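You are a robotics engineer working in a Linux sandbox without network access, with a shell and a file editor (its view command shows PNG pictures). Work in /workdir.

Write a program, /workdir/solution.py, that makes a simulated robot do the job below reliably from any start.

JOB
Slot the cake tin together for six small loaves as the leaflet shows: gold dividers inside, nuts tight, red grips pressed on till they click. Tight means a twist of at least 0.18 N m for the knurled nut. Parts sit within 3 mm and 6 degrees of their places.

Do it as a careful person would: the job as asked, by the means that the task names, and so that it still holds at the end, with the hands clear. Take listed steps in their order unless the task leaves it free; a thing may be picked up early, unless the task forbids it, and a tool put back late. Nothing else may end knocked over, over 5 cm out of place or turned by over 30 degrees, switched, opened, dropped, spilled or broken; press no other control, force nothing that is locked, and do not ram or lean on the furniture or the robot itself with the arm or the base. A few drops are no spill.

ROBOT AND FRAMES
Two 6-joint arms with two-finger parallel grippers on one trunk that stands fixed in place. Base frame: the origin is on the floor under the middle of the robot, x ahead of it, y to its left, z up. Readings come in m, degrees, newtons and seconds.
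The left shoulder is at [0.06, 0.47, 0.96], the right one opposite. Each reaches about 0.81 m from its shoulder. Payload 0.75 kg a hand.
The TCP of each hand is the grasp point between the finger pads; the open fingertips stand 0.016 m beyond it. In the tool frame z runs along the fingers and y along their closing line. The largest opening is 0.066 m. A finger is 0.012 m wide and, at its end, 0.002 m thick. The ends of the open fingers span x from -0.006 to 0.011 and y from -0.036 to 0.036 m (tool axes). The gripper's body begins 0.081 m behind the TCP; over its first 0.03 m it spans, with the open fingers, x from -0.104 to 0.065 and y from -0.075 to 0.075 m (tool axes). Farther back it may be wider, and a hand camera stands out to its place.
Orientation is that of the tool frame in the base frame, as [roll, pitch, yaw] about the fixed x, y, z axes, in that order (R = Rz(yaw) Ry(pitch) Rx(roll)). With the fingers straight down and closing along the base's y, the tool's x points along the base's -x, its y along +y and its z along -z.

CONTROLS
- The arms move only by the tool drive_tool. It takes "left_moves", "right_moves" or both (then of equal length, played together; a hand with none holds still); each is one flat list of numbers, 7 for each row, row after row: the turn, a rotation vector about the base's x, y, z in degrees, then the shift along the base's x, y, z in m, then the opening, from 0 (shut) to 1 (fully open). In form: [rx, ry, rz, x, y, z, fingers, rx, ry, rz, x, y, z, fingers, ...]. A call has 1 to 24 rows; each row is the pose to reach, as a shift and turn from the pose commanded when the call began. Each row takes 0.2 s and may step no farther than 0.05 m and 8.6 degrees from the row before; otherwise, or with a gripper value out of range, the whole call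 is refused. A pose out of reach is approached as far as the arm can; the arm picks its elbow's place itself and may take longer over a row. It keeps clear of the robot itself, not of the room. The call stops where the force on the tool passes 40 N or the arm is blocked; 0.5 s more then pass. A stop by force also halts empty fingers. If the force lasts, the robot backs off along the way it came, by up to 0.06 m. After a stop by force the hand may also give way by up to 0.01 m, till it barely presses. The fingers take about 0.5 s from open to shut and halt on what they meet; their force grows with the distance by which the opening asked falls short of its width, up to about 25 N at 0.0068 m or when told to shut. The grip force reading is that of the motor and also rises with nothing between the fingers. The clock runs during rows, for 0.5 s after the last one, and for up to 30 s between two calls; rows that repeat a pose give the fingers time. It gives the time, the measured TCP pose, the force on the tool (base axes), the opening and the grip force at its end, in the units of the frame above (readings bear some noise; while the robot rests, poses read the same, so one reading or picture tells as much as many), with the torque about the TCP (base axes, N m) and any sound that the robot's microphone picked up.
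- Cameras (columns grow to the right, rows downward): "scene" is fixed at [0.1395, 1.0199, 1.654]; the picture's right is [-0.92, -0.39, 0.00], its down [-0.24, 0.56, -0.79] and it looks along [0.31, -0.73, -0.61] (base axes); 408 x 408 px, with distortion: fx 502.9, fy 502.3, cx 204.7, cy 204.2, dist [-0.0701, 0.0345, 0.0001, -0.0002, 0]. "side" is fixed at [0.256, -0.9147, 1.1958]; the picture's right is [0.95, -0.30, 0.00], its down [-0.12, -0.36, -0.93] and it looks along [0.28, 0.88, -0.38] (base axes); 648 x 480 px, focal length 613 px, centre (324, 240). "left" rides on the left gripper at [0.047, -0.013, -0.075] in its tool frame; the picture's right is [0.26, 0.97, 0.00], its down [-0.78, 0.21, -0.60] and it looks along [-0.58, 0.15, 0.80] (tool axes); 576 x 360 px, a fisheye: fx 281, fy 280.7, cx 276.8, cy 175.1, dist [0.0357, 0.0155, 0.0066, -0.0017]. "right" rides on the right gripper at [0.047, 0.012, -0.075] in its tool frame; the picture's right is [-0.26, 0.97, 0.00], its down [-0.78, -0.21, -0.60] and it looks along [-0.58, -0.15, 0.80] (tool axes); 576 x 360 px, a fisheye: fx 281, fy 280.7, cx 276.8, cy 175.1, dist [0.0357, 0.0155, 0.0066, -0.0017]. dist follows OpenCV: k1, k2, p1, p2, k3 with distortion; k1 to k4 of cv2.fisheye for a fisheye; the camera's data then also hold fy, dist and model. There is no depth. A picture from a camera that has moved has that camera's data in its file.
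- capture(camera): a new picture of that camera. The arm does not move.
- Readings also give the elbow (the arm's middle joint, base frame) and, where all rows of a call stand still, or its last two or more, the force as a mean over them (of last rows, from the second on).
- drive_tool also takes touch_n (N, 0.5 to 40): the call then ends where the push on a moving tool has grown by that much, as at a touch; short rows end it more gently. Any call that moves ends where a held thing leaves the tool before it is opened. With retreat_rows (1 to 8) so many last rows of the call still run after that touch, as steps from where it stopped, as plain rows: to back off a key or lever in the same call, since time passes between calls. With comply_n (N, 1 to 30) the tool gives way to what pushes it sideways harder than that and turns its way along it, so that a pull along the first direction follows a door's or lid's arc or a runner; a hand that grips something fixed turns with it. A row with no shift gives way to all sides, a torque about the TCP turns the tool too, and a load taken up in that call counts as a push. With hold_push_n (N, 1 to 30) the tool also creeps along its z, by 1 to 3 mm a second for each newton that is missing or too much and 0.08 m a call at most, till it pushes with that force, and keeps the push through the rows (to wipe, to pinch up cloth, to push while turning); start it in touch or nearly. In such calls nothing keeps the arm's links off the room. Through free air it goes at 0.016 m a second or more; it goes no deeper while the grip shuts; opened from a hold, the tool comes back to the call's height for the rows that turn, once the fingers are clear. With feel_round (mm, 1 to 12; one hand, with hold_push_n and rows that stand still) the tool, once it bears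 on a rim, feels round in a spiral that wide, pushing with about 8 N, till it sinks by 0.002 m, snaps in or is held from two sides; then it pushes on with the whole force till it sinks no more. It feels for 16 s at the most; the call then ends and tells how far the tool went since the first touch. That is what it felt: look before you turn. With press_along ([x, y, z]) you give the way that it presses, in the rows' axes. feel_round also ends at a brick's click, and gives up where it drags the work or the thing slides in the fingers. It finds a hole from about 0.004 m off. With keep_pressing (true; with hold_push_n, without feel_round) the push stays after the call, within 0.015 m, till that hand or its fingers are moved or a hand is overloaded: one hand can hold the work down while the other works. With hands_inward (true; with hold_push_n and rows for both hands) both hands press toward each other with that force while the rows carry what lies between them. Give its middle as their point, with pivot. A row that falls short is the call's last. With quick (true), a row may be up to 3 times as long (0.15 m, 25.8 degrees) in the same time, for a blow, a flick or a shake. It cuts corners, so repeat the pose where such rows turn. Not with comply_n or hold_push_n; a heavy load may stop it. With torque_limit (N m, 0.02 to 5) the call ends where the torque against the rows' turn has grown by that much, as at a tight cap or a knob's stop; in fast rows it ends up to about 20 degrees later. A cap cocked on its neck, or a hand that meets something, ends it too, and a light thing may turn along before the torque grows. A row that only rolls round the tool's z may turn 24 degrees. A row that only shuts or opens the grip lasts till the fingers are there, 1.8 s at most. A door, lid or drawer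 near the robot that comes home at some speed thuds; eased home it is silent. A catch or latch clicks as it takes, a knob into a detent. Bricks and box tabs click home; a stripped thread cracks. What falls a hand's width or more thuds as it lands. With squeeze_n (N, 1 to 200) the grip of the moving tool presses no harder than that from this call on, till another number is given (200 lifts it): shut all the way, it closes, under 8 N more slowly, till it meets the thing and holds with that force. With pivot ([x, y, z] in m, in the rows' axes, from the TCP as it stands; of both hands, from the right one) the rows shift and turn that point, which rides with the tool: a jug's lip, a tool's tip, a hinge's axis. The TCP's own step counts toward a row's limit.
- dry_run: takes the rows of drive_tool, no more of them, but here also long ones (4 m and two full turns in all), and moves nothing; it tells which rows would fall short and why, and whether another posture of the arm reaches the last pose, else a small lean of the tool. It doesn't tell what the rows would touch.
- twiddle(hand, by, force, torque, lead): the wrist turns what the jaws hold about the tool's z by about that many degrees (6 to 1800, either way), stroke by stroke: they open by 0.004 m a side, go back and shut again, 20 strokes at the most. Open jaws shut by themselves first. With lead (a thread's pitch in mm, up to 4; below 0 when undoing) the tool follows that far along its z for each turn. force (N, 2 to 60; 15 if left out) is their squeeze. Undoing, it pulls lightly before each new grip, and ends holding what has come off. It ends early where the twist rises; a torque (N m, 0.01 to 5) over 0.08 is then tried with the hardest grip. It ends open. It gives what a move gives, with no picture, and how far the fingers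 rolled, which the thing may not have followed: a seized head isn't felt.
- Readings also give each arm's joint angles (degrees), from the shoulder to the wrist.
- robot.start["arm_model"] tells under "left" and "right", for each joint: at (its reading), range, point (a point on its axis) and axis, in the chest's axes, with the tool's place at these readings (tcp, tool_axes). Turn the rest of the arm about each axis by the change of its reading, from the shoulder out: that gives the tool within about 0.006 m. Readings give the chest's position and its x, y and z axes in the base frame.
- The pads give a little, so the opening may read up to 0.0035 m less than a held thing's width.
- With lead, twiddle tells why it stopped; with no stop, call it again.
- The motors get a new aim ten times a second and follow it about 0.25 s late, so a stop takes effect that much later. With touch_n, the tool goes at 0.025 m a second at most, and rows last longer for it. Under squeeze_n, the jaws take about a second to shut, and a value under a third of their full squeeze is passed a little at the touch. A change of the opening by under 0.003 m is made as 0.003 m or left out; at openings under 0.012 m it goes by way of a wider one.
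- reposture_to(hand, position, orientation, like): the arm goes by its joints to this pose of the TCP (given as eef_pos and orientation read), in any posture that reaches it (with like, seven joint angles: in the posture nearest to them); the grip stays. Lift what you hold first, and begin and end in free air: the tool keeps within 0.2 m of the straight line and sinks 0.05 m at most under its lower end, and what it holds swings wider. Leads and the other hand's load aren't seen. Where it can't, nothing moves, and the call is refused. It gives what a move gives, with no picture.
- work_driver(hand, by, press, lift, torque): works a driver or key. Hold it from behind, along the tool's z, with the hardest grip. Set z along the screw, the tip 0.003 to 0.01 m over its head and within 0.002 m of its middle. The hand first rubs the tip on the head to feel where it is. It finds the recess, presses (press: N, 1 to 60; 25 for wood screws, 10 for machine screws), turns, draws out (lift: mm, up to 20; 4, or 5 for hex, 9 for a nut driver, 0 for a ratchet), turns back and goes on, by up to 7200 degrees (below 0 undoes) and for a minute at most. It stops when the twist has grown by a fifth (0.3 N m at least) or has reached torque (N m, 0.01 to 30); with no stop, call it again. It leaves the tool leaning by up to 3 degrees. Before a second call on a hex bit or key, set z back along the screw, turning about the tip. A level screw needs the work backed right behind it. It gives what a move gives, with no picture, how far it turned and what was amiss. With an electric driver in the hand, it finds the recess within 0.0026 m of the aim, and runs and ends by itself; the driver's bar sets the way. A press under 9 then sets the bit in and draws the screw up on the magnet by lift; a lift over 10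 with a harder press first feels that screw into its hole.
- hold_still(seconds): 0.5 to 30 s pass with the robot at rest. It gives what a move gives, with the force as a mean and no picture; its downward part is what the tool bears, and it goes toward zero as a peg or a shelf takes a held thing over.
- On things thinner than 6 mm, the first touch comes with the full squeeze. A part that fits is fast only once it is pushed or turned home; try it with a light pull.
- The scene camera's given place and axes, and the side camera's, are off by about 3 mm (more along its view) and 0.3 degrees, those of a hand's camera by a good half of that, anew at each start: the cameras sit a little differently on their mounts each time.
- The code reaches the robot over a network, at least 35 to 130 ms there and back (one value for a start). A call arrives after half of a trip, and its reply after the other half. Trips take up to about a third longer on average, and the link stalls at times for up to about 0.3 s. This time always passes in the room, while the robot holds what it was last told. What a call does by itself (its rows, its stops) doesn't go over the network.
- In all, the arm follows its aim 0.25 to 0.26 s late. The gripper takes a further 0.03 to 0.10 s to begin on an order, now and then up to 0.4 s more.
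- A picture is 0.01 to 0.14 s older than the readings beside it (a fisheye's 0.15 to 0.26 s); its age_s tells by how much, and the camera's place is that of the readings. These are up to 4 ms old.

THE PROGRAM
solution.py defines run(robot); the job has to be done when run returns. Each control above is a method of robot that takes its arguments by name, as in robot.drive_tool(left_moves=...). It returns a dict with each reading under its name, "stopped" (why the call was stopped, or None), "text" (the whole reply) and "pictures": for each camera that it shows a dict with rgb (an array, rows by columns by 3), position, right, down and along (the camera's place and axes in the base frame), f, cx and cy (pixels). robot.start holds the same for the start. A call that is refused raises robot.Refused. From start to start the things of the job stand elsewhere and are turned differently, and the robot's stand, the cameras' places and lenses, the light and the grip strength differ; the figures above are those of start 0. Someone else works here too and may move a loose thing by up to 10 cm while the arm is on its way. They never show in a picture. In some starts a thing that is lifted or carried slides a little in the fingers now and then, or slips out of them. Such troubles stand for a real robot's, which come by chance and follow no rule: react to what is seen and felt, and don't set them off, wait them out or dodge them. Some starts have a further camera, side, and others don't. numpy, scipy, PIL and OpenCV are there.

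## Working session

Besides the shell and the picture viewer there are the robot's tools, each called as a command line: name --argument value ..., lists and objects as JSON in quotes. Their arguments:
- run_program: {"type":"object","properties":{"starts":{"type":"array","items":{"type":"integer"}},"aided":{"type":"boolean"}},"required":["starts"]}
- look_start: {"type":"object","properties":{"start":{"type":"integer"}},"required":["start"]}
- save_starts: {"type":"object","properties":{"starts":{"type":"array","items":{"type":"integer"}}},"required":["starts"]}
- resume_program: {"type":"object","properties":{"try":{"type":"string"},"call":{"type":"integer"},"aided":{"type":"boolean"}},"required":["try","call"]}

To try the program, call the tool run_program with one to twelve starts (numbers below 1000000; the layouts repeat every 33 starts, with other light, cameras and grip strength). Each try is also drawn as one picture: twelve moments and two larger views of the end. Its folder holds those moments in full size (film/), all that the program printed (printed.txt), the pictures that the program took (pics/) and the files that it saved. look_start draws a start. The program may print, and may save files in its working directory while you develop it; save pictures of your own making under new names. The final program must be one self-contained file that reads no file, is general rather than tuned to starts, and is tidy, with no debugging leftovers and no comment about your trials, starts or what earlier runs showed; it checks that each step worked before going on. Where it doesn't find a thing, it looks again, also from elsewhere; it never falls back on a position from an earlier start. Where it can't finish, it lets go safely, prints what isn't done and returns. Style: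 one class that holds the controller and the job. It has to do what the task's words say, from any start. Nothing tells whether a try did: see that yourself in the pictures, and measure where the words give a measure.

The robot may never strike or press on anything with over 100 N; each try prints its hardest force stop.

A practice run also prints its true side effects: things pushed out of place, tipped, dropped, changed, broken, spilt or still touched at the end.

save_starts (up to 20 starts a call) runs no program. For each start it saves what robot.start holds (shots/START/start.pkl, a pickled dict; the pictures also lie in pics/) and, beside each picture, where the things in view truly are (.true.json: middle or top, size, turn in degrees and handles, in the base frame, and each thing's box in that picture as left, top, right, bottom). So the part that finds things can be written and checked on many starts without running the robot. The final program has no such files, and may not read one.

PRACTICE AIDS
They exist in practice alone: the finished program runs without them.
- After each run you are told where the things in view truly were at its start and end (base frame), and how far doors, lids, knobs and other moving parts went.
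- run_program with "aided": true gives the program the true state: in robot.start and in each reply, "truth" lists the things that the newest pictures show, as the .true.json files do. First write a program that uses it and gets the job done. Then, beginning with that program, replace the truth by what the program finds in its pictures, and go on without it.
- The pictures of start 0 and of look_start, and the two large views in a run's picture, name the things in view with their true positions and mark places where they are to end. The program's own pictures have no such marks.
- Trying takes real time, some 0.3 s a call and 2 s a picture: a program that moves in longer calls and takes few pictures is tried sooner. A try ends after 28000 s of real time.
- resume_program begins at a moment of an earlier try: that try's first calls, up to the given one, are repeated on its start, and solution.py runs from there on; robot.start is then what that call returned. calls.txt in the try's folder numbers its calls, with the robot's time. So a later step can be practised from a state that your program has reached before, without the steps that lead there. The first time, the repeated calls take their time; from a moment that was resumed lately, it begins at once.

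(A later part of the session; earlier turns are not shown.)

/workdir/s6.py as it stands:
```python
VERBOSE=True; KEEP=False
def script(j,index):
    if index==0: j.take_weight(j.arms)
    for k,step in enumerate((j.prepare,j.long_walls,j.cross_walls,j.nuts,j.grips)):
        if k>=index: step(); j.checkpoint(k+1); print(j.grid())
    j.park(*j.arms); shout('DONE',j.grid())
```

```bash
cd /workdir; ls; wc -l p*.py devwrap.py s6.py; cat mk.sh
```

```text
an1.py
an2.py
an3.py
base0.py
bundle0.pkl
data.py
dev.py
devwrap.py
exp.py
exp_fric.py
faults
fit_finger.py
kin.py
lp.py
m1.py
m2.py
mk.sh
mock.py
mont.py
o1.txt
o2.txt
p1_geo.py
p2_vis.py
p2_w_sweep.py
p3_parts.py
p3_q_loose.py
p3_r_hand.py
p3_s_arm.py
p4_a_core.py
p4_b_survey.py
p4_c_loose.py
p4_d_tin.py
p4_e_walls.py
p4_f_nuts.py
p4_g_grips.py
p4_h_job.py
pics
plot.py
replay.py
runs
rv.py
s1.py
s2.py
s3.py
s4.py
s5.py
s6.py
shots
sim.py
simall.sh
solution.py
start0
t.py
t10.py
t11.py
t12.py
t13.py
t14.py
t2.py
t3.py
t4.py
t5.py
t6.py
t7.py
t8.py
t9.py
truthutil.py
v
x1.py
x2.py
x3.py
x4.py
x5.py
xc.py
   107 p1_geo.py
   381 p2_vis.py
    67 p2_w_sweep.py
   111 p3_parts.py
   176 p3_q_loose.py
    83 p3_r_hand.py
   162 p3_s_arm.py
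   374 p4_a_core.py
   166 p4_b_survey.py
   131 p4_c_loose.py
   157 p4_d_tin.py
   157 p4_e_walls.py
   157 p4_f_nuts.py
    83 p4_g_grips.py
    37 p4_h_job.py
    22 plot.py
   100 devwrap.py
     6 s6.py
  2477 total
#!/bin/bash
# mk.sh script.py -> dev solution ; mk.sh -> final solution
cd /workdir
if [ -n "$1" ]; then cat p[1-4]_*.py devwrap.py $1 > solution.py; else cat p[1-5]_*.py > solution.py; fi
python -m pyflakes solution.py 2>/dev/null | head; python -c "import ast;ast.parse(open('/workdir/solution.py').read())"; wc -l solution.py
```

```bash
cd /workdir; cat p1_geo.py p4_a_core.py
```

```text
"""Slots the cake tin together: walls, dividers, nuts and grips."""
import time
from itertools import product
from types import SimpleNamespace as Record

import cv2
import numpy as np
from scipy.linalg import block_diag
from scipy.ndimage import maximum_filter, maximum_filter1d, uniform_filter1d
from scipy.spatial import ConvexHull
from scipy.spatial.transform import Rotation

MM = 0.001
DEG = np.pi / 180
X, Y, Z = np.eye(3)


# ---------------------------------------------------------------- geometry

def turn(vector):
    """Rotation matrix of a rotation vector."""
    return cv2.Rodrigues(np.asarray(vector, float))[0]


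def turn_of(matrix):
    """Rotation vector of a rotation matrix or a pose."""
    return Rotation.from_matrix(matrix[:3, :3]).as_rotvec()


def pose(place=(0, 0, 0), axes=np.eye(3)):
    result = np.eye(4)
    result[:3, :3], result[:3, 3] = axes[:3, :3], place
    return result


def flat(x, y, z, yaw=0.0):
    return pose((x, y, z), turn(yaw * Z))


def nudge(step):
    """Pose of a small step: three shifts, then three turns."""
    return pose(step[:3], turn(step[3:]))


def step_of(frame):
    return np.r_[frame[:3, 3], turn_of(frame)]


def inverse(frame):
    return pose(-frame[:3, :3].T @ frame[:3, 3], frame[:3, :3].T)


def apply(frame, points):
    return np.asarray(points, float) @ frame[:3, :3].T + frame[:3, 3]


def shifted(frame, shift):
    return pose(frame[:3, 3] + shift, frame)


def yaw_of(frame):
    return np.arctan2(frame[1, 0], frame[0, 0])


def facing(frame, heading):
    """The frame or its half turn about z, whichever has its x nearer to the heading."""
    return frame if np.cos(yaw_of(frame) - heading) > 0 else frame @ flat(0, 0, 0, np.pi)


def wrap(angle, period=2 * np.pi):
    return (angle + period / 2) % period - period / 2


def length(vector):
    return np.linalg.norm(vector, axis=-1)


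def unit(vector):
    return vector / (length(vector)[..., None] + 1e-12)


def angle_between(a, b):
    return np.arccos(np.clip(unit(a) @ unit(b), -1, 1))


def spread(shift_mm, turn_deg):
    """Standard deviations of a step, each given once or for the three axes."""
    return np.r_[np.broadcast_to(shift_mm, 3) * MM, np.broadcast_to(turn_deg, 3) * DEG]


def circle(radius, count=12):
    angles = np.arange(count) * 2 * np.pi / count
    return radius * np.c_[np.cos(angles), np.sin(angles)]


def box_corners(low, high):
    return np.array([(x, y, z) for x in (low[0], high[0]) for y in (low[1], high[1]) for z in (low[2], high[2])])


def rpy_axes(angles):
    return Rotation.from_euler("xyz", angles, degrees=True).as_matrix()


def hand_axes(heading, lean=0.0, roll=0.0):
    """Fingers down, leaning towards the heading, then rolled about themselves."""
    return turn(heading * Z) @ turn(-lean * Y) @ np.diag([-1.0, 1, -1]) @ turn(roll * Z)



# ----------------------------------------------------------------- the job

CLEAR_HEIGHT, CARRY_HEIGHT = 0.89, 0.935
WALL_OPENING = 0.022
PAD = np.array([PAD_X, 0, 11 * MM])


def planar(shift_mm, turn_deg):
    return spread((shift_mm, shift_mm, 0), (0, 0, turn_deg))


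class TinFitter:
    """Keeps track of the arms and the parts by sight, and puts the tin together."""

    def __init__(self, robot):
        self.robot, self.readings, self.clicks = robot, robot.start, 0
        self.nodes, self.doubt = [], np.zeros((0, 0))
        self.left, self.right = self.arms = [self.make_arm(side) for side in ("left", "right")]
        self.cameras = [self.enrol(make_node(camera_pose(shot), name=name), spread((3, 3, 5), 0.3))
                        for name, shot in robot.start["pictures"].items() if name not in ("left", "right")]
        self.plate = self.enrol(make_node(np.eye(4), None, PLATE, "floor plate"), planar(0, 0))
        self.small = self.make_stand("small stand", SMALL_STAND, LONG_WALL, SMALL_ROWS)
        self.large = self.make_stand("large stand", LARGE_STAND, CROSS_WALL, LARGE_ROWS)
        self.bodies, self.loose, self.backdrop = [], [], np.zeros((0, 3))
        self.corners = [Record(place=np.array([i * STUD_AT[0], j * STUD_AT[1], 0]), nut=None, tight=False)
                        for i, j in ((1, 1), (-1, 1), (-1, -1), (1, -1))]
        self.sides = [Record(row=row, grip=None, clicked=False) for row in LONG_ROWS[::2]]

    def make_arm(self, side):
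        start = self.robot.start
        arm = arm_geometry(start, side)
        arm.read = pose(start[side + "_eef_pos"], rpy_axes(start[side + "_orientation"]))
        arm.joints, arm.gap = backward(arm, arm.read), start[side + "_finger_gap"]
        arm.aim, arm.slack, arm.bias = arm.joints - lag_model(arm, arm.joints)[0], np.zeros(6), np.zeros(6)
        arm.opening, arm.held = OPEN, None
        arm.hand = self.enrol(make_node(arm.read), ARM_DOUBT)
        self.assume_errors(arm, np.zeros(len(ARM_DOUBT)))
        arm.pad = self.enrol(make_node(pose(PAD), arm.hand), spread(0, 0))
        shot = start["pictures"][side]
        arm.given = inverse(arm.read) @ camera_pose(shot)
        arm.mount = find_mount(shot, arm.gap, arm.given)
        return arm

    def make_stand(self, name, shape, wall_shape, rows):
        stand = self.enrol(make_node(np.eye(4), None, shape, name), planar(0, 0))
        stand.walls = [self.enrol(make_node(flat(0, y, BOARD_THICK), stand, wall_shape, "wall"),
                                  spread((1, 0.3, 0.2), (0.5, 0, 0.1))) for y in rows]
        return stand

    def other(self, arm):
        return self.right if arm is self.left else self.left

    # ---- what is believed, and how surely

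    def enrol(self, node, deviations):
        """Gives a node its rows in the joint covariance of all that is estimated."""
        node.rows, node.link = len(self.doubt) + np.arange(len(deviations)), np.eye(6)
        self.doubt = block_diag(self.doubt, np.diag(deviations ** 2))
        self.nodes.append(node)
        return node

    def loosen(self, node, deviations, anew=False):
        if anew:
            self.doubt[node.rows] = self.doubt[:, node.rows] = 0
        self.doubt[node.rows, node.rows] += deviations ** 2

    def assume_errors(self, arm, errors, share=1.0):
        """Starts afresh on an arm's errors, with a share of the doubt that there is about any such arm."""
        self.loosen(arm.hand, ARM_DOUBT, anew=True)
        self.doubt[np.ix_(arm.hand.rows, arm.hand.rows)] = share ** 2 * arm_doubt(arm)
        arm.errors, arm.hand.local = errors, true_pose(arm, arm.joints, errors)

    def weigh(self, views, bodies, draws=2500):
        """Fits the belief to some views, without changing it yet."""
        involved = bodies + [view.node for view in views]
        nodes = [node for node in self.nodes if any(hangs_on(other, node) for other in involved)]
        links = np.zeros((len(nodes), 6, len(self.doubt)))
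        for arm in self.arms:
            arm.hand.link = error_link(arm, arm.joints, arm.errors)
        for link, node in zip(links, nodes):
            link[:, node.rows] = node.link
        links = np.vstack(links)
        sizes, ways = np.linalg.eigh(links @ self.doubt @ links.T)
        sizes, ways = np.sqrt(sizes[sizes > 1e-10]), ways[:, sizes > 1e-10]
        before = [node.local for node in nodes]
        result = fit(views, bodies, nodes, ways * sizes, without(self.bodies + self.loose, *bodies), draws)
        for node, local in zip(nodes, before):
            node.local = local
        result.gain, result.bodies, result.views = self.doubt @ links.T @ (ways / sizes), bodies, views
        return result

    def believe(self, result):
        change = result.gain @ result.state
        self.doubt -= result.gain @ (np.eye(len(result.state)) - np.linalg.inv(result.information)) @ result.gain.T
        for node in without(self.nodes, self.left.hand, self.right.hand):
            node.local = node.local @ nudge(change[node.rows])
        for arm in self.arms:
            arm.errors = arm.errors + change[arm.hand.rows]
            arm.hand.local = true_pose(arm, arm.joints, arm.errors)

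    @staticmethod
    def evidence(result, node):
        """How many edge points of a node's bodies a fit could see, and which share of them it found."""
        own = np.array([hangs_on(body, node) for body in result.bodies], bool)
        count = result.count[own].sum()
        return count, result.count[own] @ result.share[own] / (count + 1e-6)

    def place_hand(self, arm, read):
        """Takes a new reading. What the last look told beyond the arm's fixed errors fades on the way."""
        distance, angle = apart(read, arm.read)
        kept, rows = np.exp(-distance / 0.15 - angle / 0.7), arm.hand.rows[-6:]
        self.doubt[rows] *= kept
        self.doubt[:, rows] *= kept
        self.doubt[rows, rows] += (1 - kept ** 2) * DRIFT ** 2
        arm.errors[-6:] *= kept
        arm.read, arm.joints = read, backward(arm, read)
        arm.hand.local = true_pose(arm, arm.joints, arm.errors)

    def obstacles(self, *unwanted):
        """Points on all that is known to stand on the table."""
        bodies = without(self.bodies + self.loose, *unwanted, *(arm.held for arm in self.arms))
        return np.vstack([apply(world(body), body.shape.points) for body in bodies] + [self.backdrop])

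    # ---- looking

    def arm_boxes(self, *arms):
        return [solid for arm in arms for solid in arm_solids(arm, arm.joints, arm.gap, arm.hand.local)]

    def hand_view(self, arm):
        shot = self.robot.capture(camera=arm.side)["pictures"][arm.side]
        self.place_hand(arm, camera_pose(shot) @ inverse(arm.given))
        return make_view(shot, make_node(arm.mount, arm.hand), finger_mask(shot, arm.mount, arm.gap),
                         self.arm_boxes(self.other(arm)))

    def views(self, *arms, fixed=False):
        """New pictures from these hands, and from the fixed cameras if asked."""
        time.sleep(0.25)
        views = [self.hand_view(arm) for arm in arms]
        for camera in self.cameras if fixed else []:
            shot = self.robot.capture(camera=camera.name)["pictures"][camera.name]
            views.append(make_view(shot, camera, None, self.arm_boxes(*self.arms)))
        return views

    def look(self, *arms):
        """Takes pictures and corrects the belief by all that shows where it is expected."""
        views = self.views(*arms)
        for node in (self.plate, self.small, self.large):
            self.loosen(node, planar(0.4, 0.1))
        first = result = self.weigh(views, self.bodies)
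        kept = [body for body, count, share in zip(self.bodies, result.count, result.share) if count < 8 or share > 0.25]
        if kept and len(kept) < len(self.bodies):
            result = self.weigh(views, kept)
        if kept and result.total > 0.4 and result.count.sum() > 15:
            self.believe(result)
        return first

    def calibrate(self, arm, view):
        """Searches widely for the errors of an arm that explain its picture best."""
        best, chance = None, np.random.default_rng(0)
        for errors in [arm.errors, *chance.multivariate_normal(0 * ARM_DOUBT, arm_doubt(arm), 30)]:
            self.assume_errors(arm, errors, 0.45)
            result = self.weigh([view], self.bodies, 4000)
            share = result.total * result.count.sum() / (result.count.sum() + 10)
            if best is None or share > best.share:
                best = Record(share=share, errors=errors + (result.gain @ result.state)[arm.hand.rows])
            if share > 0.66:
                break
        self.assume_errors(arm, best.errors)

    # ---- moving

    def note(self, reply):
        self.readings = reply
        self.clicks += any(word in str(reply.get("heard")) for word in ("snap", "click"))
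        for arm in self.arms:
            self.place_hand(arm, pose(reply[arm.side + "_eef_pos"], rpy_axes(reply[arm.side + "_orientation"])))
            arm.gap = reply[arm.side + "_finger_gap"]
        return reply

    def send(self, aims, contact=False, **options):
        """Sends rows that take the arms' commanded joints through the aims, given for each side."""
        arms = [arm for arm in self.arms if arm.side in aims]
        for arm in arms:
            start, rows = forward(arm, arm.aim)[0], []
            for aim in aims[arm.side]:
                rows += self.row(arm, start, aim)
                arm.slack = np.clip(arm.slack + (aim - arm.aim) / lag_model(arm, aim)[1], -1, 1)
                arm.aim = aim
            options[arm.side + "_moves"] = rows
        reply = self.note(self.robot.drive_tool(**options))
        if reply["stopped"]:
            self.take_weight(arms)
        elif not contact:
            for arm in arms:
                self.learn_lag(arm)
        return reply

    def take_weight(self, arms):
        """Commands arms to stay where they are. After a stop they would sag, under a command that isn't known exactly."""
        for arm in arms:
            arm.slack = np.zeros(6)
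            arm.aim = self.aim_for(arm, arm.joints, arm.slack)
            tool = forward(arm, arm.aim)[0]
            angles = Rotation.from_matrix(tool[:3, :3]).as_euler("xyz", degrees=True)
            self.note(self.robot.reposture_to(hand=arm.side, position=tool[:3, 3].tolist(), orientation=angles.tolist(),
                                              like=list(self.readings[arm.side + "_joint angles"])))

    @staticmethod
    def row(arm, start, aim):
        tool = forward(arm, aim)[0]
        return [float(value) for value in
                (*turn_of(tool @ inverse(start)) / DEG, *(tool[:3, 3] - start[:3, 3]), arm.opening / OPEN)]

    @staticmethod
    def aim_for(arm, joints, slack):
        """The command at which an arm comes to rest at these joint angles, having come from the side of its slack."""
        sag, play = lag_model(arm, joints)
        return joints - sag + slack * play + arm.bias

    def learn_lag(self, arm):
        miss = self.aim_for(arm, arm.joints, arm.slack) - arm.aim
        arm.bias = arm.bias - miss * np.where(np.abs(miss) > 0.5 * DEG, 0.85, 0.6)

    def drive(self, paths, contact=False, **options):
        """Takes arms along paths of joint readings, leading them by their sag and play."""
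        arms = [arm for arm in self.arms if arm.side in paths]
        count = max(len(path) for path in paths.values())
        aims, rows = {}, {arm.side: [] for arm in arms}
        for arm in arms:
            path, slack, aims[arm.side] = np.array([arm.joints, *paths[arm.side]]), arm.slack, [arm.aim]
            path = np.array([np.interp(np.linspace(0, len(path) - 1, count + 1), np.arange(len(path)), joint)
                             for joint in path.T]).T
            for last, joints in zip(path, path[1:]):
                slack = np.clip(slack + (joints - last) / (0.15 * DEG), -1, 1)
                aims[arm.side].append(self.aim_for(arm, joints, slack))
        for k in range(count):
            steps = [apart(*(forward(arm, aim)[0] for aim in aims[arm.side][k:k + 2])) for arm in arms]
            parts = int(np.max(np.divide(steps, (0.046, 8 * DEG)))) + 1
            for side, path in aims.items():
                rows[side] += list(np.linspace(path[k], path[k + 1], parts + 1)[1:])
        for first in range(0, len(rows[arms[0].side]), 24):
            reply = self.send({side: path[first:first + 24] for side, path in rows.items()}, contact, **options)
            if reply["stopped"]:
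                if not contact or "left the tool" in reply["stopped"] and any(arm.held for arm in arms):
                    raise RuntimeError(f"a move was stopped: {reply['stopped']}")
                break
        return reply

    @staticmethod
    def route(arm, poses, step=0.038):
        """Joint readings along straight lines through the poses."""
        path = []
        for start, goal in zip([arm.hand.local, *poses], poses):
            count = int(np.max(np.divide(apart(start, goal), (step, step * 180 * DEG)))) + 1
            path += [joints_for(arm, between(start, goal, (k + 1) / count)) for k in range(count)]
        return path

    @staticmethod
    def air_route(arm, goal, height=CLEAR_HEIGHT):
        """Joint readings of a way that rises to a clear height, swings over by the joints and comes down."""
        start, goal = arm.hand.local, within_reach(arm, goal)
        distance, angle = apart(start, pose((*goal[:2, 3], start[2, 3]), goal))
        if distance < 0.015 and angle < 10 * DEG:
            return TinFitter.route(arm, [goal])
        up, over = (within_reach(arm, shifted(end, max(0, height - end[2, 3]) * Z)) for end in (start, goal))
        first, last = joints_for(arm, up), joints_for(arm, over)
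        count = int(max(distance / 0.03, np.abs(last - first).max() / (6 * DEG))) + 1
        poses = [up] if up[2, 3] > start[2, 3] else []
        for share in np.linspace(0, 1, count + 1)[1:]:
            tool = true_pose(arm, first + share * (last - first), arm.errors)
            poses.append(within_reach(arm, shifted(tool, (up[2, 3] + share * (over - up)[2, 3] - tool[2, 3]) * Z)))
        return TinFitter.route(arm, poses + [goal] if over[2, 3] > goal[2, 3] else poses, 0.042)

    def fly(self, goals, height=CLEAR_HEIGHT):
        """Takes hands through the air to their goals, given as (arm, pose). Empty ones make way first where needed."""
        paths = {arm.side: self.air_route(arm, goal, height) for arm, goal in goals}
        tools = []
        for arm in self.arms:
            path = [arm.joints, *paths.get(arm.side, [])]
            tools.append([true_pose(arm, path[round(k)], arm.errors) for k in np.linspace(0, len(path) - 1, 16)])
        if hands_gap(*tools)[1:].min() < min(0.015, hands_gap(*tools)[0]):
            self.park(*(arm for arm in self.arms if arm.held is None and (len(goals) > 1 or arm.side not in paths)))
            paths = {arm.side: self.air_route(arm, goal, height) for arm, goal in goals}
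        self.drive(paths)

    def go(self, goals, tolerance=None, step=0.038, rounds=6):
        """Moves hands straight to their goals, given as (arm, pose), and corrects them till within the tolerance."""
        for _ in range(rounds if tolerance else 1):
            self.drive({arm.side: self.route(arm, [goal], step) for arm, goal in goals})
            goals = [(arm, goal) for arm, goal in goals if tolerance and
                     np.any(np.array(apart(arm.hand.local, goal)) > (tolerance, 7 * tolerance))]
            if not goals:
                break

    def rise(self, height, *arms, step=0.038):
        self.go([(arm, within_reach(arm, shifted(arm.hand.local, height * Z))) for arm in arms], step=step)

    def lower(self, arm, goal, stage=12 * MM):
        """Lowers a hand in short stages, so that what it meets gets a light push only. Returns the height left."""
        while True:
            above = arm.hand.local[2, 3] - goal[2, 3]
            drop = min(stage, above + 1.5 * MM)
            self.drive({arm.side: self.route(arm, [shifted(goal, (above - drop) * Z)], 5 * MM)}, contact=True)
            left = arm.hand.local[2, 3] - goal[2, 3]
            if left < MM or above - left < 0.3 * drop:
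                return left
            if above - left > drop - 3 * MM:
                self.learn_lag(arm)

    def relax(self, *arms):
        """Takes the load off hands that have been pushing."""
        for arm in arms:
            arm.slack = np.zeros(6)
        self.drive({arm.side: [arm.joints] for arm in arms}, True)

    def fingers(self, opening, *arms, squeeze=200):
        squeezes = np.broadcast_to(squeeze, len(arms))
        for arm, own in zip(arms, np.broadcast_to(opening, len(arms))):
            arm.opening = own
        for force in np.unique(squeezes):
            self.send({arm.side: [arm.aim] * 2 for arm, own in zip(arms, squeezes) if own == force}, True,
                      squeeze_n=float(force))

    def close_on(self, goals, width, squeeze=200):
        """Brings open hands down to their goals and shuts them. True if each has met a thing of that width."""
        arms = [arm for arm, _ in goals]
        self.go([(arm, within_reach(arm, shifted(goal, 0.024 * Z))) for arm, goal in goals], 1.5 * MM)
        if any(self.lower(arm, goal) > 3.5 * MM for arm, goal in goals):
            return False
        self.go(goals, 1.2 * MM, rounds=2)
        self.fingers(0, *arms, squeeze=squeeze)
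        return all(max(0.4 * size, size - 4.5 * MM) < arm.gap < size + 2.5 * MM
                   for arm, size in zip(arms, np.broadcast_to(width, len(arms))))

    def let_go(self, opening, *arms, height=0.045):
        """Opens hands where they are and lifts them clear."""
        self.fingers(opening, *arms)
        for arm in arms:
            arm.held = None
        self.rise(height, *arms, step=0.02)

    def hold(self, arm, part, frame):
        """Notes that a hand holds a part, which has this pose in the tool's frame."""
        arm.held, arm.pad.local = part, pose(PAD)
        part.parent, part.local = arm.pad, inverse(arm.pad.local) @ frame
        self.loosen(arm.pad, spread((1, 0.25, 1), (0.3, 1, 0.3)), anew=True)

    def park_pose(self, arm):
        return pose(arm.shoulder + (0.24, 0, 0.08), hand_axes(0))

    def park(self, *arms):
        paths = {arm.side: self.air_route(arm, self.park_pose(arm), 0.95) for arm in arms
                 if apart(arm.hand.local, self.park_pose(arm))[0] > 0.03}
        if paths:
            self.drive(paths)

    def viewpoint(self, arm, target, distance, heading=None, steep=70, avoid=None):
        """An easy pose from which a hand's camera sees the target, clear of the other hand's poses in `avoid`."""
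        heading = bearing(arm, target) if heading is None else heading
        choices = []
        for swing, down, farther in product(range(-45, 46, 15), range(30, 76, 10), (1, 1.25, 1.5)):
            axes = hand_axes(heading + swing * DEG, (70 - down) * DEG)
            eye = target - distance * farther * hand_axes(heading + swing * DEG, (90 - down) * DEG)[:, 2]
            tool = pose(eye - axes @ arm.mount[:3, 3], axes)
            if tool[2, 3] > CLEAR_HEIGHT:
                choices.append((max(effort(arm, tool), 0.6) ** 2 + abs(swing) / 60 + abs(down - steep) / 40 + farther, tool))
        points = self.obstacles()
        for _, tool in sorted(choices, key=lambda choice: choice[0]):
            tool = within_reach(arm, tool)
            if min(room(tool, OPEN, points, TABLE)) > 0.03 and (avoid is None or hands_gap(tool, avoid).min() > 0.025):
                return tool
        raise RuntimeError("no place to look from")
```

```bash
cd /workdir; cat p4_b_survey.py p4_c_loose.py
```

```text
    # ---- finding things

    def locate(self, node, views, low, high, yaws):
        """Searches a part of the table for the plate or a stand, with the walls that it carries."""
        group = [node] + [wall for wall in self.small.walls + self.large.walls if hangs_on(wall, node)]
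        known = [body for body in self.bodies if not hangs_on(body, node)]
        fixed = [view for view in views if view.node.parent is None]
        guesses = []
        for some in [fixed] * bool(fixed) + [[view] for view in views if view.node.parent is not None]:
            for frame, merit in sweep(some, node, group, low, high, yaws, solids_of(known), count=2):
                taken = any(apart(frame, body.local)[0] < 0.18 for body in known if body.parent is None)
                if merit > 3 and not taken and all(apart(frame, other)[0] > 8 * MM for other in guesses):
                    guesses.append(frame)
        before, best = node.local, None
        self.loosen(node, planar(12, 3), anew=True)
        for node.local in guesses:
            result = self.weigh(views, group + known, 6000)
            count, share = self.evidence(result, node)
            result.frame, result.worth = node.local, result.merit - 0.3 * result.count.sum()
            if count > 30 and share > 0.42 and (best is None or result.worth > best.worth):
                best = result
        node.local = before if best is None else best.frame
        if best is not None:
            self.bodies = known + group + [body for body in without(self.bodies, *known, *group)]
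            self.believe(best)
        return best is not None

    def reconcile(self, views):
        """Fits the belief to some views, and calibrates an arm anew if its picture doesn't agree with the rest."""
        result = self.weigh(views, self.bodies, 6000)
        doubtful = [(arm, view) for view, share in zip(views, result.by_view) for arm in self.arms
                    if view.node.parent is arm.hand and share < 0.64]
        if doubtful:
            for node in (self.plate, self.small, self.large):
                self.loosen(node, planar(2, 0.4))
            for arm, view in doubtful:
                self.calibrate(arm, view)
            result = self.weigh(views, self.bodies)
        if result.total > 0.4:
            self.believe(result)

    def survey(self):
        """Finds the stands and the plate, which way the pegs run and which walls are gold."""
        regions = [(self.small, (0.35, 0.05), (0.72, 0.52), np.arange(-114, -65, 3) * DEG),
                   (self.large, (0.35, -0.55), (0.72, -0.1), np.arange(-24, 25, 3) * DEG),
                   (self.plate, (0.3, -0.25), (0.72, 0.25), np.arange(-45, 45, 3) * DEG)]
        kept = []
        for left, right, lean in (((0.34, 0.3), (0.37, -0.1), -6), ((0.33, 0.1), (0.37, -0.36), -3),
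                                  ((0.3, 0.45), (0.3, -0.02), -14), ((0.42, 0.3), (0.42, -0.25), 0)):
            self.fly([(arm, pose((*place, 1.04), hand_axes(0, lean * DEG)))
                      for arm, place in zip(self.arms, (left, right))], 1.0)
            views = self.views(*self.arms, fixed=True)
            if self.bodies:
                self.reconcile(views)
            for _ in range(2):
                found = [region for region in regions if self.locate(region[0], views, *region[1:])]
                regions = without(regions, *found)
                if found:
                    self.reconcile(views)
            if not regions:
                for view in views:
                    view.by_hand, view.node = view.node.parent is not None, make_node(world(view.node))
                kept += views
                if len(kept) > len(views) and self.tell_pegs([view for view in kept if view.by_hand]):
                    break
        else:
            raise RuntimeError("can't make out the " + (regions[0][0].name if regions else "pegs"))
        for stand, golden in ((self.small, 1), (self.large, 2)):
            order = np.argsort(-goldness(kept, stand.walls, solids_of(self.bodies)))
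            for rank, index in enumerate(order):
                stand.walls[index].gold = rank < golden
            stand.home = stand.local
        self.front = apply(self.small.local, box_corners(*self.small.shape.boxes[0]))[:, 0].min()
        # The leaflet leans behind the stands, and the hands keep out of there.
        x, y = self.front + 0.365, (self.small.local + self.large.local)[1, 3] / 2
        self.backdrop = np.array([(x + 0.3 * z, y + side, TABLE + z)
                                  for side in np.linspace(-0.18, 0.18, 19) for z in np.linspace(0, 0.33, 17)])

    def tell_pegs(self, views):
        """Turns the plate's frame so that its x runs along the pegs' rows. False if the pictures don't tell."""
        solids = solids_of(without(self.bodies, self.plate))
        frames = [self.plate.local @ flat(0, 0, 0, angle) for angle in (0, 90 * DEG)]
        found = [peg_darkness(views, frame, solids) for frame in frames]
        dark = [np.mean(values) if values else 0.08 for values in found]
        if not any(found) or abs(dark[0] - dark[1]) < 0.12:
            return False
        self.plate.local = frames[np.argmax(dark)]
        self.loosen(self.plate, planar(1.5, 0.4), anew=True)
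        return True

    def confirm(self, node, *arms):
        """Looks at the plate or a stand, and searches for it if it isn't where it was. True if it was there."""
        result = self.look(*arms)
        count, share = self.evidence(result, node)
        if count > 15 and share > 0.4:
            return True
        place, yaw = node.local[:3, 3], yaw_of(node.local)
        for attempt in range(3):
            if attempt:
                heading = bearing(arms[0], place) + (attempt - 1) * 0.5
                self.fly([(arms[0], self.viewpoint(arms[0], place, 0.3, heading))], CARRY_HEIGHT)
            views = self.views(*arms, fixed=True)
            if self.locate(node, views, place - 0.13, place + 0.13, yaw + np.arange(-42, 43, 3) * DEG):
                self.reconcile(views)
                return False
        raise RuntimeError(f"can't find the {node.name}")

    def board_edge(self, place):
        """How far a place lies outside the small stand's board, and the heading that leads out over the nearest edge."""
        distance, out = off_board(self.small.local, self.small.shape, place)
        return distance, yaw_of(self.small.local) + np.arctan2(out[1], out[0])

    def supports(self, place, size):
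        """The floors on which a thing of this size may lie at a place, and the edge on which it may lean, if any."""
        outside, heading = self.board_edge(place)
        on_plate = np.abs(apply(inverse(self.plate.local), place)[:2]).max() < PLATE_HALF
        floors = [TABLE + BOARD_THICK] * int(outside < 7 * MM) + [TABLE + PLATE_THICK * on_plate] * int(outside > 5 * MM)
        return floors, heading if -5 * MM < outside < size + 10 * MM else None

    def note_loose(self, view, low=SEARCH_LOW, high=SEARCH_HIGH):
        """Brings the list of loose nuts and grips up to date with a view."""
        others = [body for body in self.bodies if body.parent is not None]
        solids = solids_of(others) + [(self.plate.local, np.array([[(-0.11, -0.11, 0), (0.11, 0.11, 0.1)]]))] * any(
            body.parent is self.plate for body in others)
        eye, found = world(view.node)[:3, 3], []
        for name, shape, spot, fit_part, least in (("nut", NUT, spot_nuts, fit_nut, 0.5),
                                                   ("grip", GRIP, spot_grips, fit_grip, 0.3)):
            for guess in spot(view, solids, low, high):
                result = fit_part([view], guess, *self.supports(guess[:3, 3], shape.points[:, 0].max()), others)
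                part = make_node(result.frame, None, shape, name)
                part.flat, part.range = result.flat, length(result.frame[:3, 3] - eye)
                shows = np.isfinite(seen_colours([view], apply(part.local, shape.points), [])).mean()
                fresh = all(apart(part.local, other.local)[0] > 0.015 for other in found)
                if result.merit > least and shows > 0.85 and fresh:
                    found.append(part)
        for old in self.loose:
            place = world(old)[:3, 3]
            around = place + np.c_[circle(0.02, 6), np.zeros(6)]
            in_sight = (not np.isnan(seen_colours([view], around, solids)).any() and length(place - eye) < 0.3
                        and np.all((low < around[:, :2]) & (around[:, :2] < high)))
            same = [part for part in found if part.name == old.name and length(part.local[:3, 3] - place) < 0.02]
            if same and same[0].range > 1.5 * old.range and apart(same[0].local, world(old))[0] < 6 * MM:
                found = without(found, same[0])
            elif same or in_sight:
                self.loose = without(self.loose, old)
        for part in found:
            if self.board_edge(part.local[:3, 3])[0] < 0:
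                hang(part, self.small)
        self.loose += found
        return found

    def parts(self, name):
        return [part for part in self.loose if part.name == name]

    def search_loose(self, wanted, most=None):
        """Looks over the table around the small stand till `wanted` is satisfied with what lies there."""
        arm = self.left
        arm.opening = OPEN
        for x, y in ((0.11, -0.1), (-0.08, -0.1), (0.19, -0.14), (0, -0.2), (-0.2, -0.05), (0.07, 0.04), (-0.08, 0.05),
                     (0.2, -0.02), (-0.2, -0.18), (0.3, -0.12), (0, -0.08))[:most]:
            self.fly([(arm, self.viewpoint(arm, apply(self.small.local, (x, y, 0)), 0.26))], CARRY_HEIGHT)
            self.note_loose(self.look(arm).views[0])
            if wanted():
                return True
        return False

    # ---- nuts and grips that lie loose

    def holds_at(self, arm, point, depth, opening, headings, leans, *unwanted):
        """The ways of pinching a point for which the hand has reach and room, each with its cost."""
        points, holds = self.obstacles(*unwanted), []
        points = points[length(points - point) < 0.28]
        for heading, lean in product(headings, leans):
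            tool = pinch(point, hand_axes(heading, lean * DEG), depth)
            strain = effort(arm, tool)
            if strain <= 1:
                fingers, body = room(tool, opening, points, TABLE + BOARD_THICK)
                if fingers > 1.5 * MM and body > 5 * MM:
                    swing = abs(wrap(heading - bearing(arm, point)))
                    cost = strain ** 2 + abs(lean) / 60 + swing / 4 + 3 * MM / fingers + 6 * MM / body
                    holds.append(Record(tool=tool, heading=heading, lean=lean, opening=opening, cost=cost))
        return holds

    def part_holds(self, part, leans, by_ends=True):
        """The ways in which the left hand can take a loose nut or grip."""
        frame = world(part)
        place = frame[:3, 3]
        if part.name == "nut":
            width, depth = 2 * NUT_RADIUS, 4 * MM
            headings = np.arange(12) * 30 * DEG if part.flat else self.board_edge(place)[1] + np.array([0, np.pi])
        else:
            width, depth = 2 * GRIP_HALF[0 if by_ends else 1], 5 * MM
            headings = yaw_of(frame) + np.array([0, np.pi]) + by_ends * np.pi / 2
        holds = self.holds_at(self.left, place, depth, width + 0.014, headings, leans, part)
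        for hold in holds:
            hold.width, hold.depth = width, depth
        return holds

    def look_again(self, part):
        """Looks at a loose part from where the left hand is. Returns it as now seen, or None if it has gone."""
        place = world(part)[:3, 3]
        view = self.look(self.left).views[0]
        self.loose = without(self.loose, part)
        same = [seen for seen in self.note_loose(view, place[:2] - 0.045, place[:2] + 0.045)
                if seen.name == part.name and length(world(seen)[:3, 3] - place) < 0.02]
        return same[0] if same else None

    def take(self, part, choose):
        """Takes a loose part with the hold that `choose` picks for it. Returns that hold, or None."""
        arm, hold = self.left, choose(part)
        for _ in range(3):
            if hold is None:
                return None
            arm.opening, planned = OPEN, hold
            self.fly([(arm, shifted(hold.tool, 0.06 * Z))])
            part = self.look_again(part)
            hold = part and choose(part)
            if hold and np.all(np.array(apart(hold.tool, planned.tool)) < (0.012, 20 * DEG)):
                break
        else:
            return None
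        arm.opening = hold.opening
        if not self.close_on([(arm, hold.tool)], hold.width):
            self.let_go(hold.opening, arm, height=0.06)
            self.look_again(part)
            return None
        frame = inverse(arm.hand.local) @ world(part)
        self.hold(arm, part, shifted(frame, -frame[1, 3] * Y))
        part.shape = TAKEN_NUT if part.name == "nut" else part.shape
        self.rise(0.03, arm, step=0.015)
        return hold

    def free_spots(self, part):
        """Places on the small stand's board with the most room around them, and near the left arm."""
        others = [body for body in without(self.bodies + self.loose, part, self.small) if body is not self.left.held]
        points = np.vstack([apply(world(body), body.shape.points) for body in others])[:, :2]
        spots = apply(self.small.local, [(x, y, BOARD_THICK) for x in np.linspace(-0.105, 0.105, 8)
                                         for y in np.linspace(-0.13, -0.03, 5)])
        merit = [min(length(points - spot[:2]).min(), 0.055) - 0.15 * max(length(spot - self.left.shoulder), 0.5)
                 for spot in spots]
        return spots[np.argsort(merit)[::-1][:6]]

    def move_part(self, part):
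        """Moves a loose part to a free spot on the board; a grip is also rolled towards standing on its slot."""
        leans = range(0, 49, 8) if part.name == "nut" else range(-36, 49, 6)

        def choose(seen):
            holds = self.part_holds(seen, leans)
            if not holds:
                return None
            height = 0.011 if seen.name == "grip" else NUT_HALF
            puts = [put for spot in self.free_spots(seen) for put in self.holds_at(
                self.left, spot + height * Z, holds[0].depth, holds[0].opening,
                bearing(self.left, spot) + np.arange(-90, 91, 45) * DEG, leans, seen)]
            pairs = [(hold.cost + put.cost + roll_cost(self.left, seen, put.tool @ inverse(hold.tool) @ world(seen)),
                      hold, put) for hold in holds for put in puts]
            if not pairs:
                return None
            _, hold, hold.put = min(pairs, key=lambda pair: pair[0])
            return hold

        hold = self.take(part, choose)
        if hold is not None:
            self.set_down(self.left, hold.put.tool, hold.opening)
        return hold is not None

    def set_down(self, arm, tool, opening):
        """Sets the held nut or grip on the board, with the hand near this pose, and sees how it has come to lie."""
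        part = arm.held
        low = apply(tool @ inverse(arm.hand.local) @ world(part), part.shape.points)[:, 2].min()
        tool = shifted(tool, (TABLE + BOARD_THICK + MM - low) * Z)
        self.fly([(arm, shifted(tool, 0.024 * Z))])
        self.lower(arm, tool)
        hang(part, self.small)
        self.let_go(opening, arm, height=0.06)
        self.fingers(OPEN, arm)
        self.look_again(part)

    def fetch(self, name, choose):
        """Takes a nut or a grip in a way that `choose` accepts, after finding or moving one where that is needed."""
        for attempt in range(12):
            if not self.parts(name) and not self.search_loose(lambda: self.parts(name)):
                raise RuntimeError(f"can't find another {name}")
            parts = sorted(self.parts(name), key=lambda part: roll_cost(self.left, part, world(part)))
            ready = [(hold.cost, part) for part, hold in zip(parts, map(choose, parts)) if hold]
            if not ready:
                self.move_part(parts[attempt // 3 % len(parts)])
            elif hold := self.take(min(ready, key=lambda pair: pair[0])[1], choose):
                return hold
        raise RuntimeError(f"can't get hold of a {name}")

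    def install(self, part, seat, deviations):
        """Notes that a loose part has become a part of the tin."""
        part.parent, part.local = self.plate, seat
        self.loose = without(self.loose, part)
        self.bodies.append(self.enrol(part, deviations))
```

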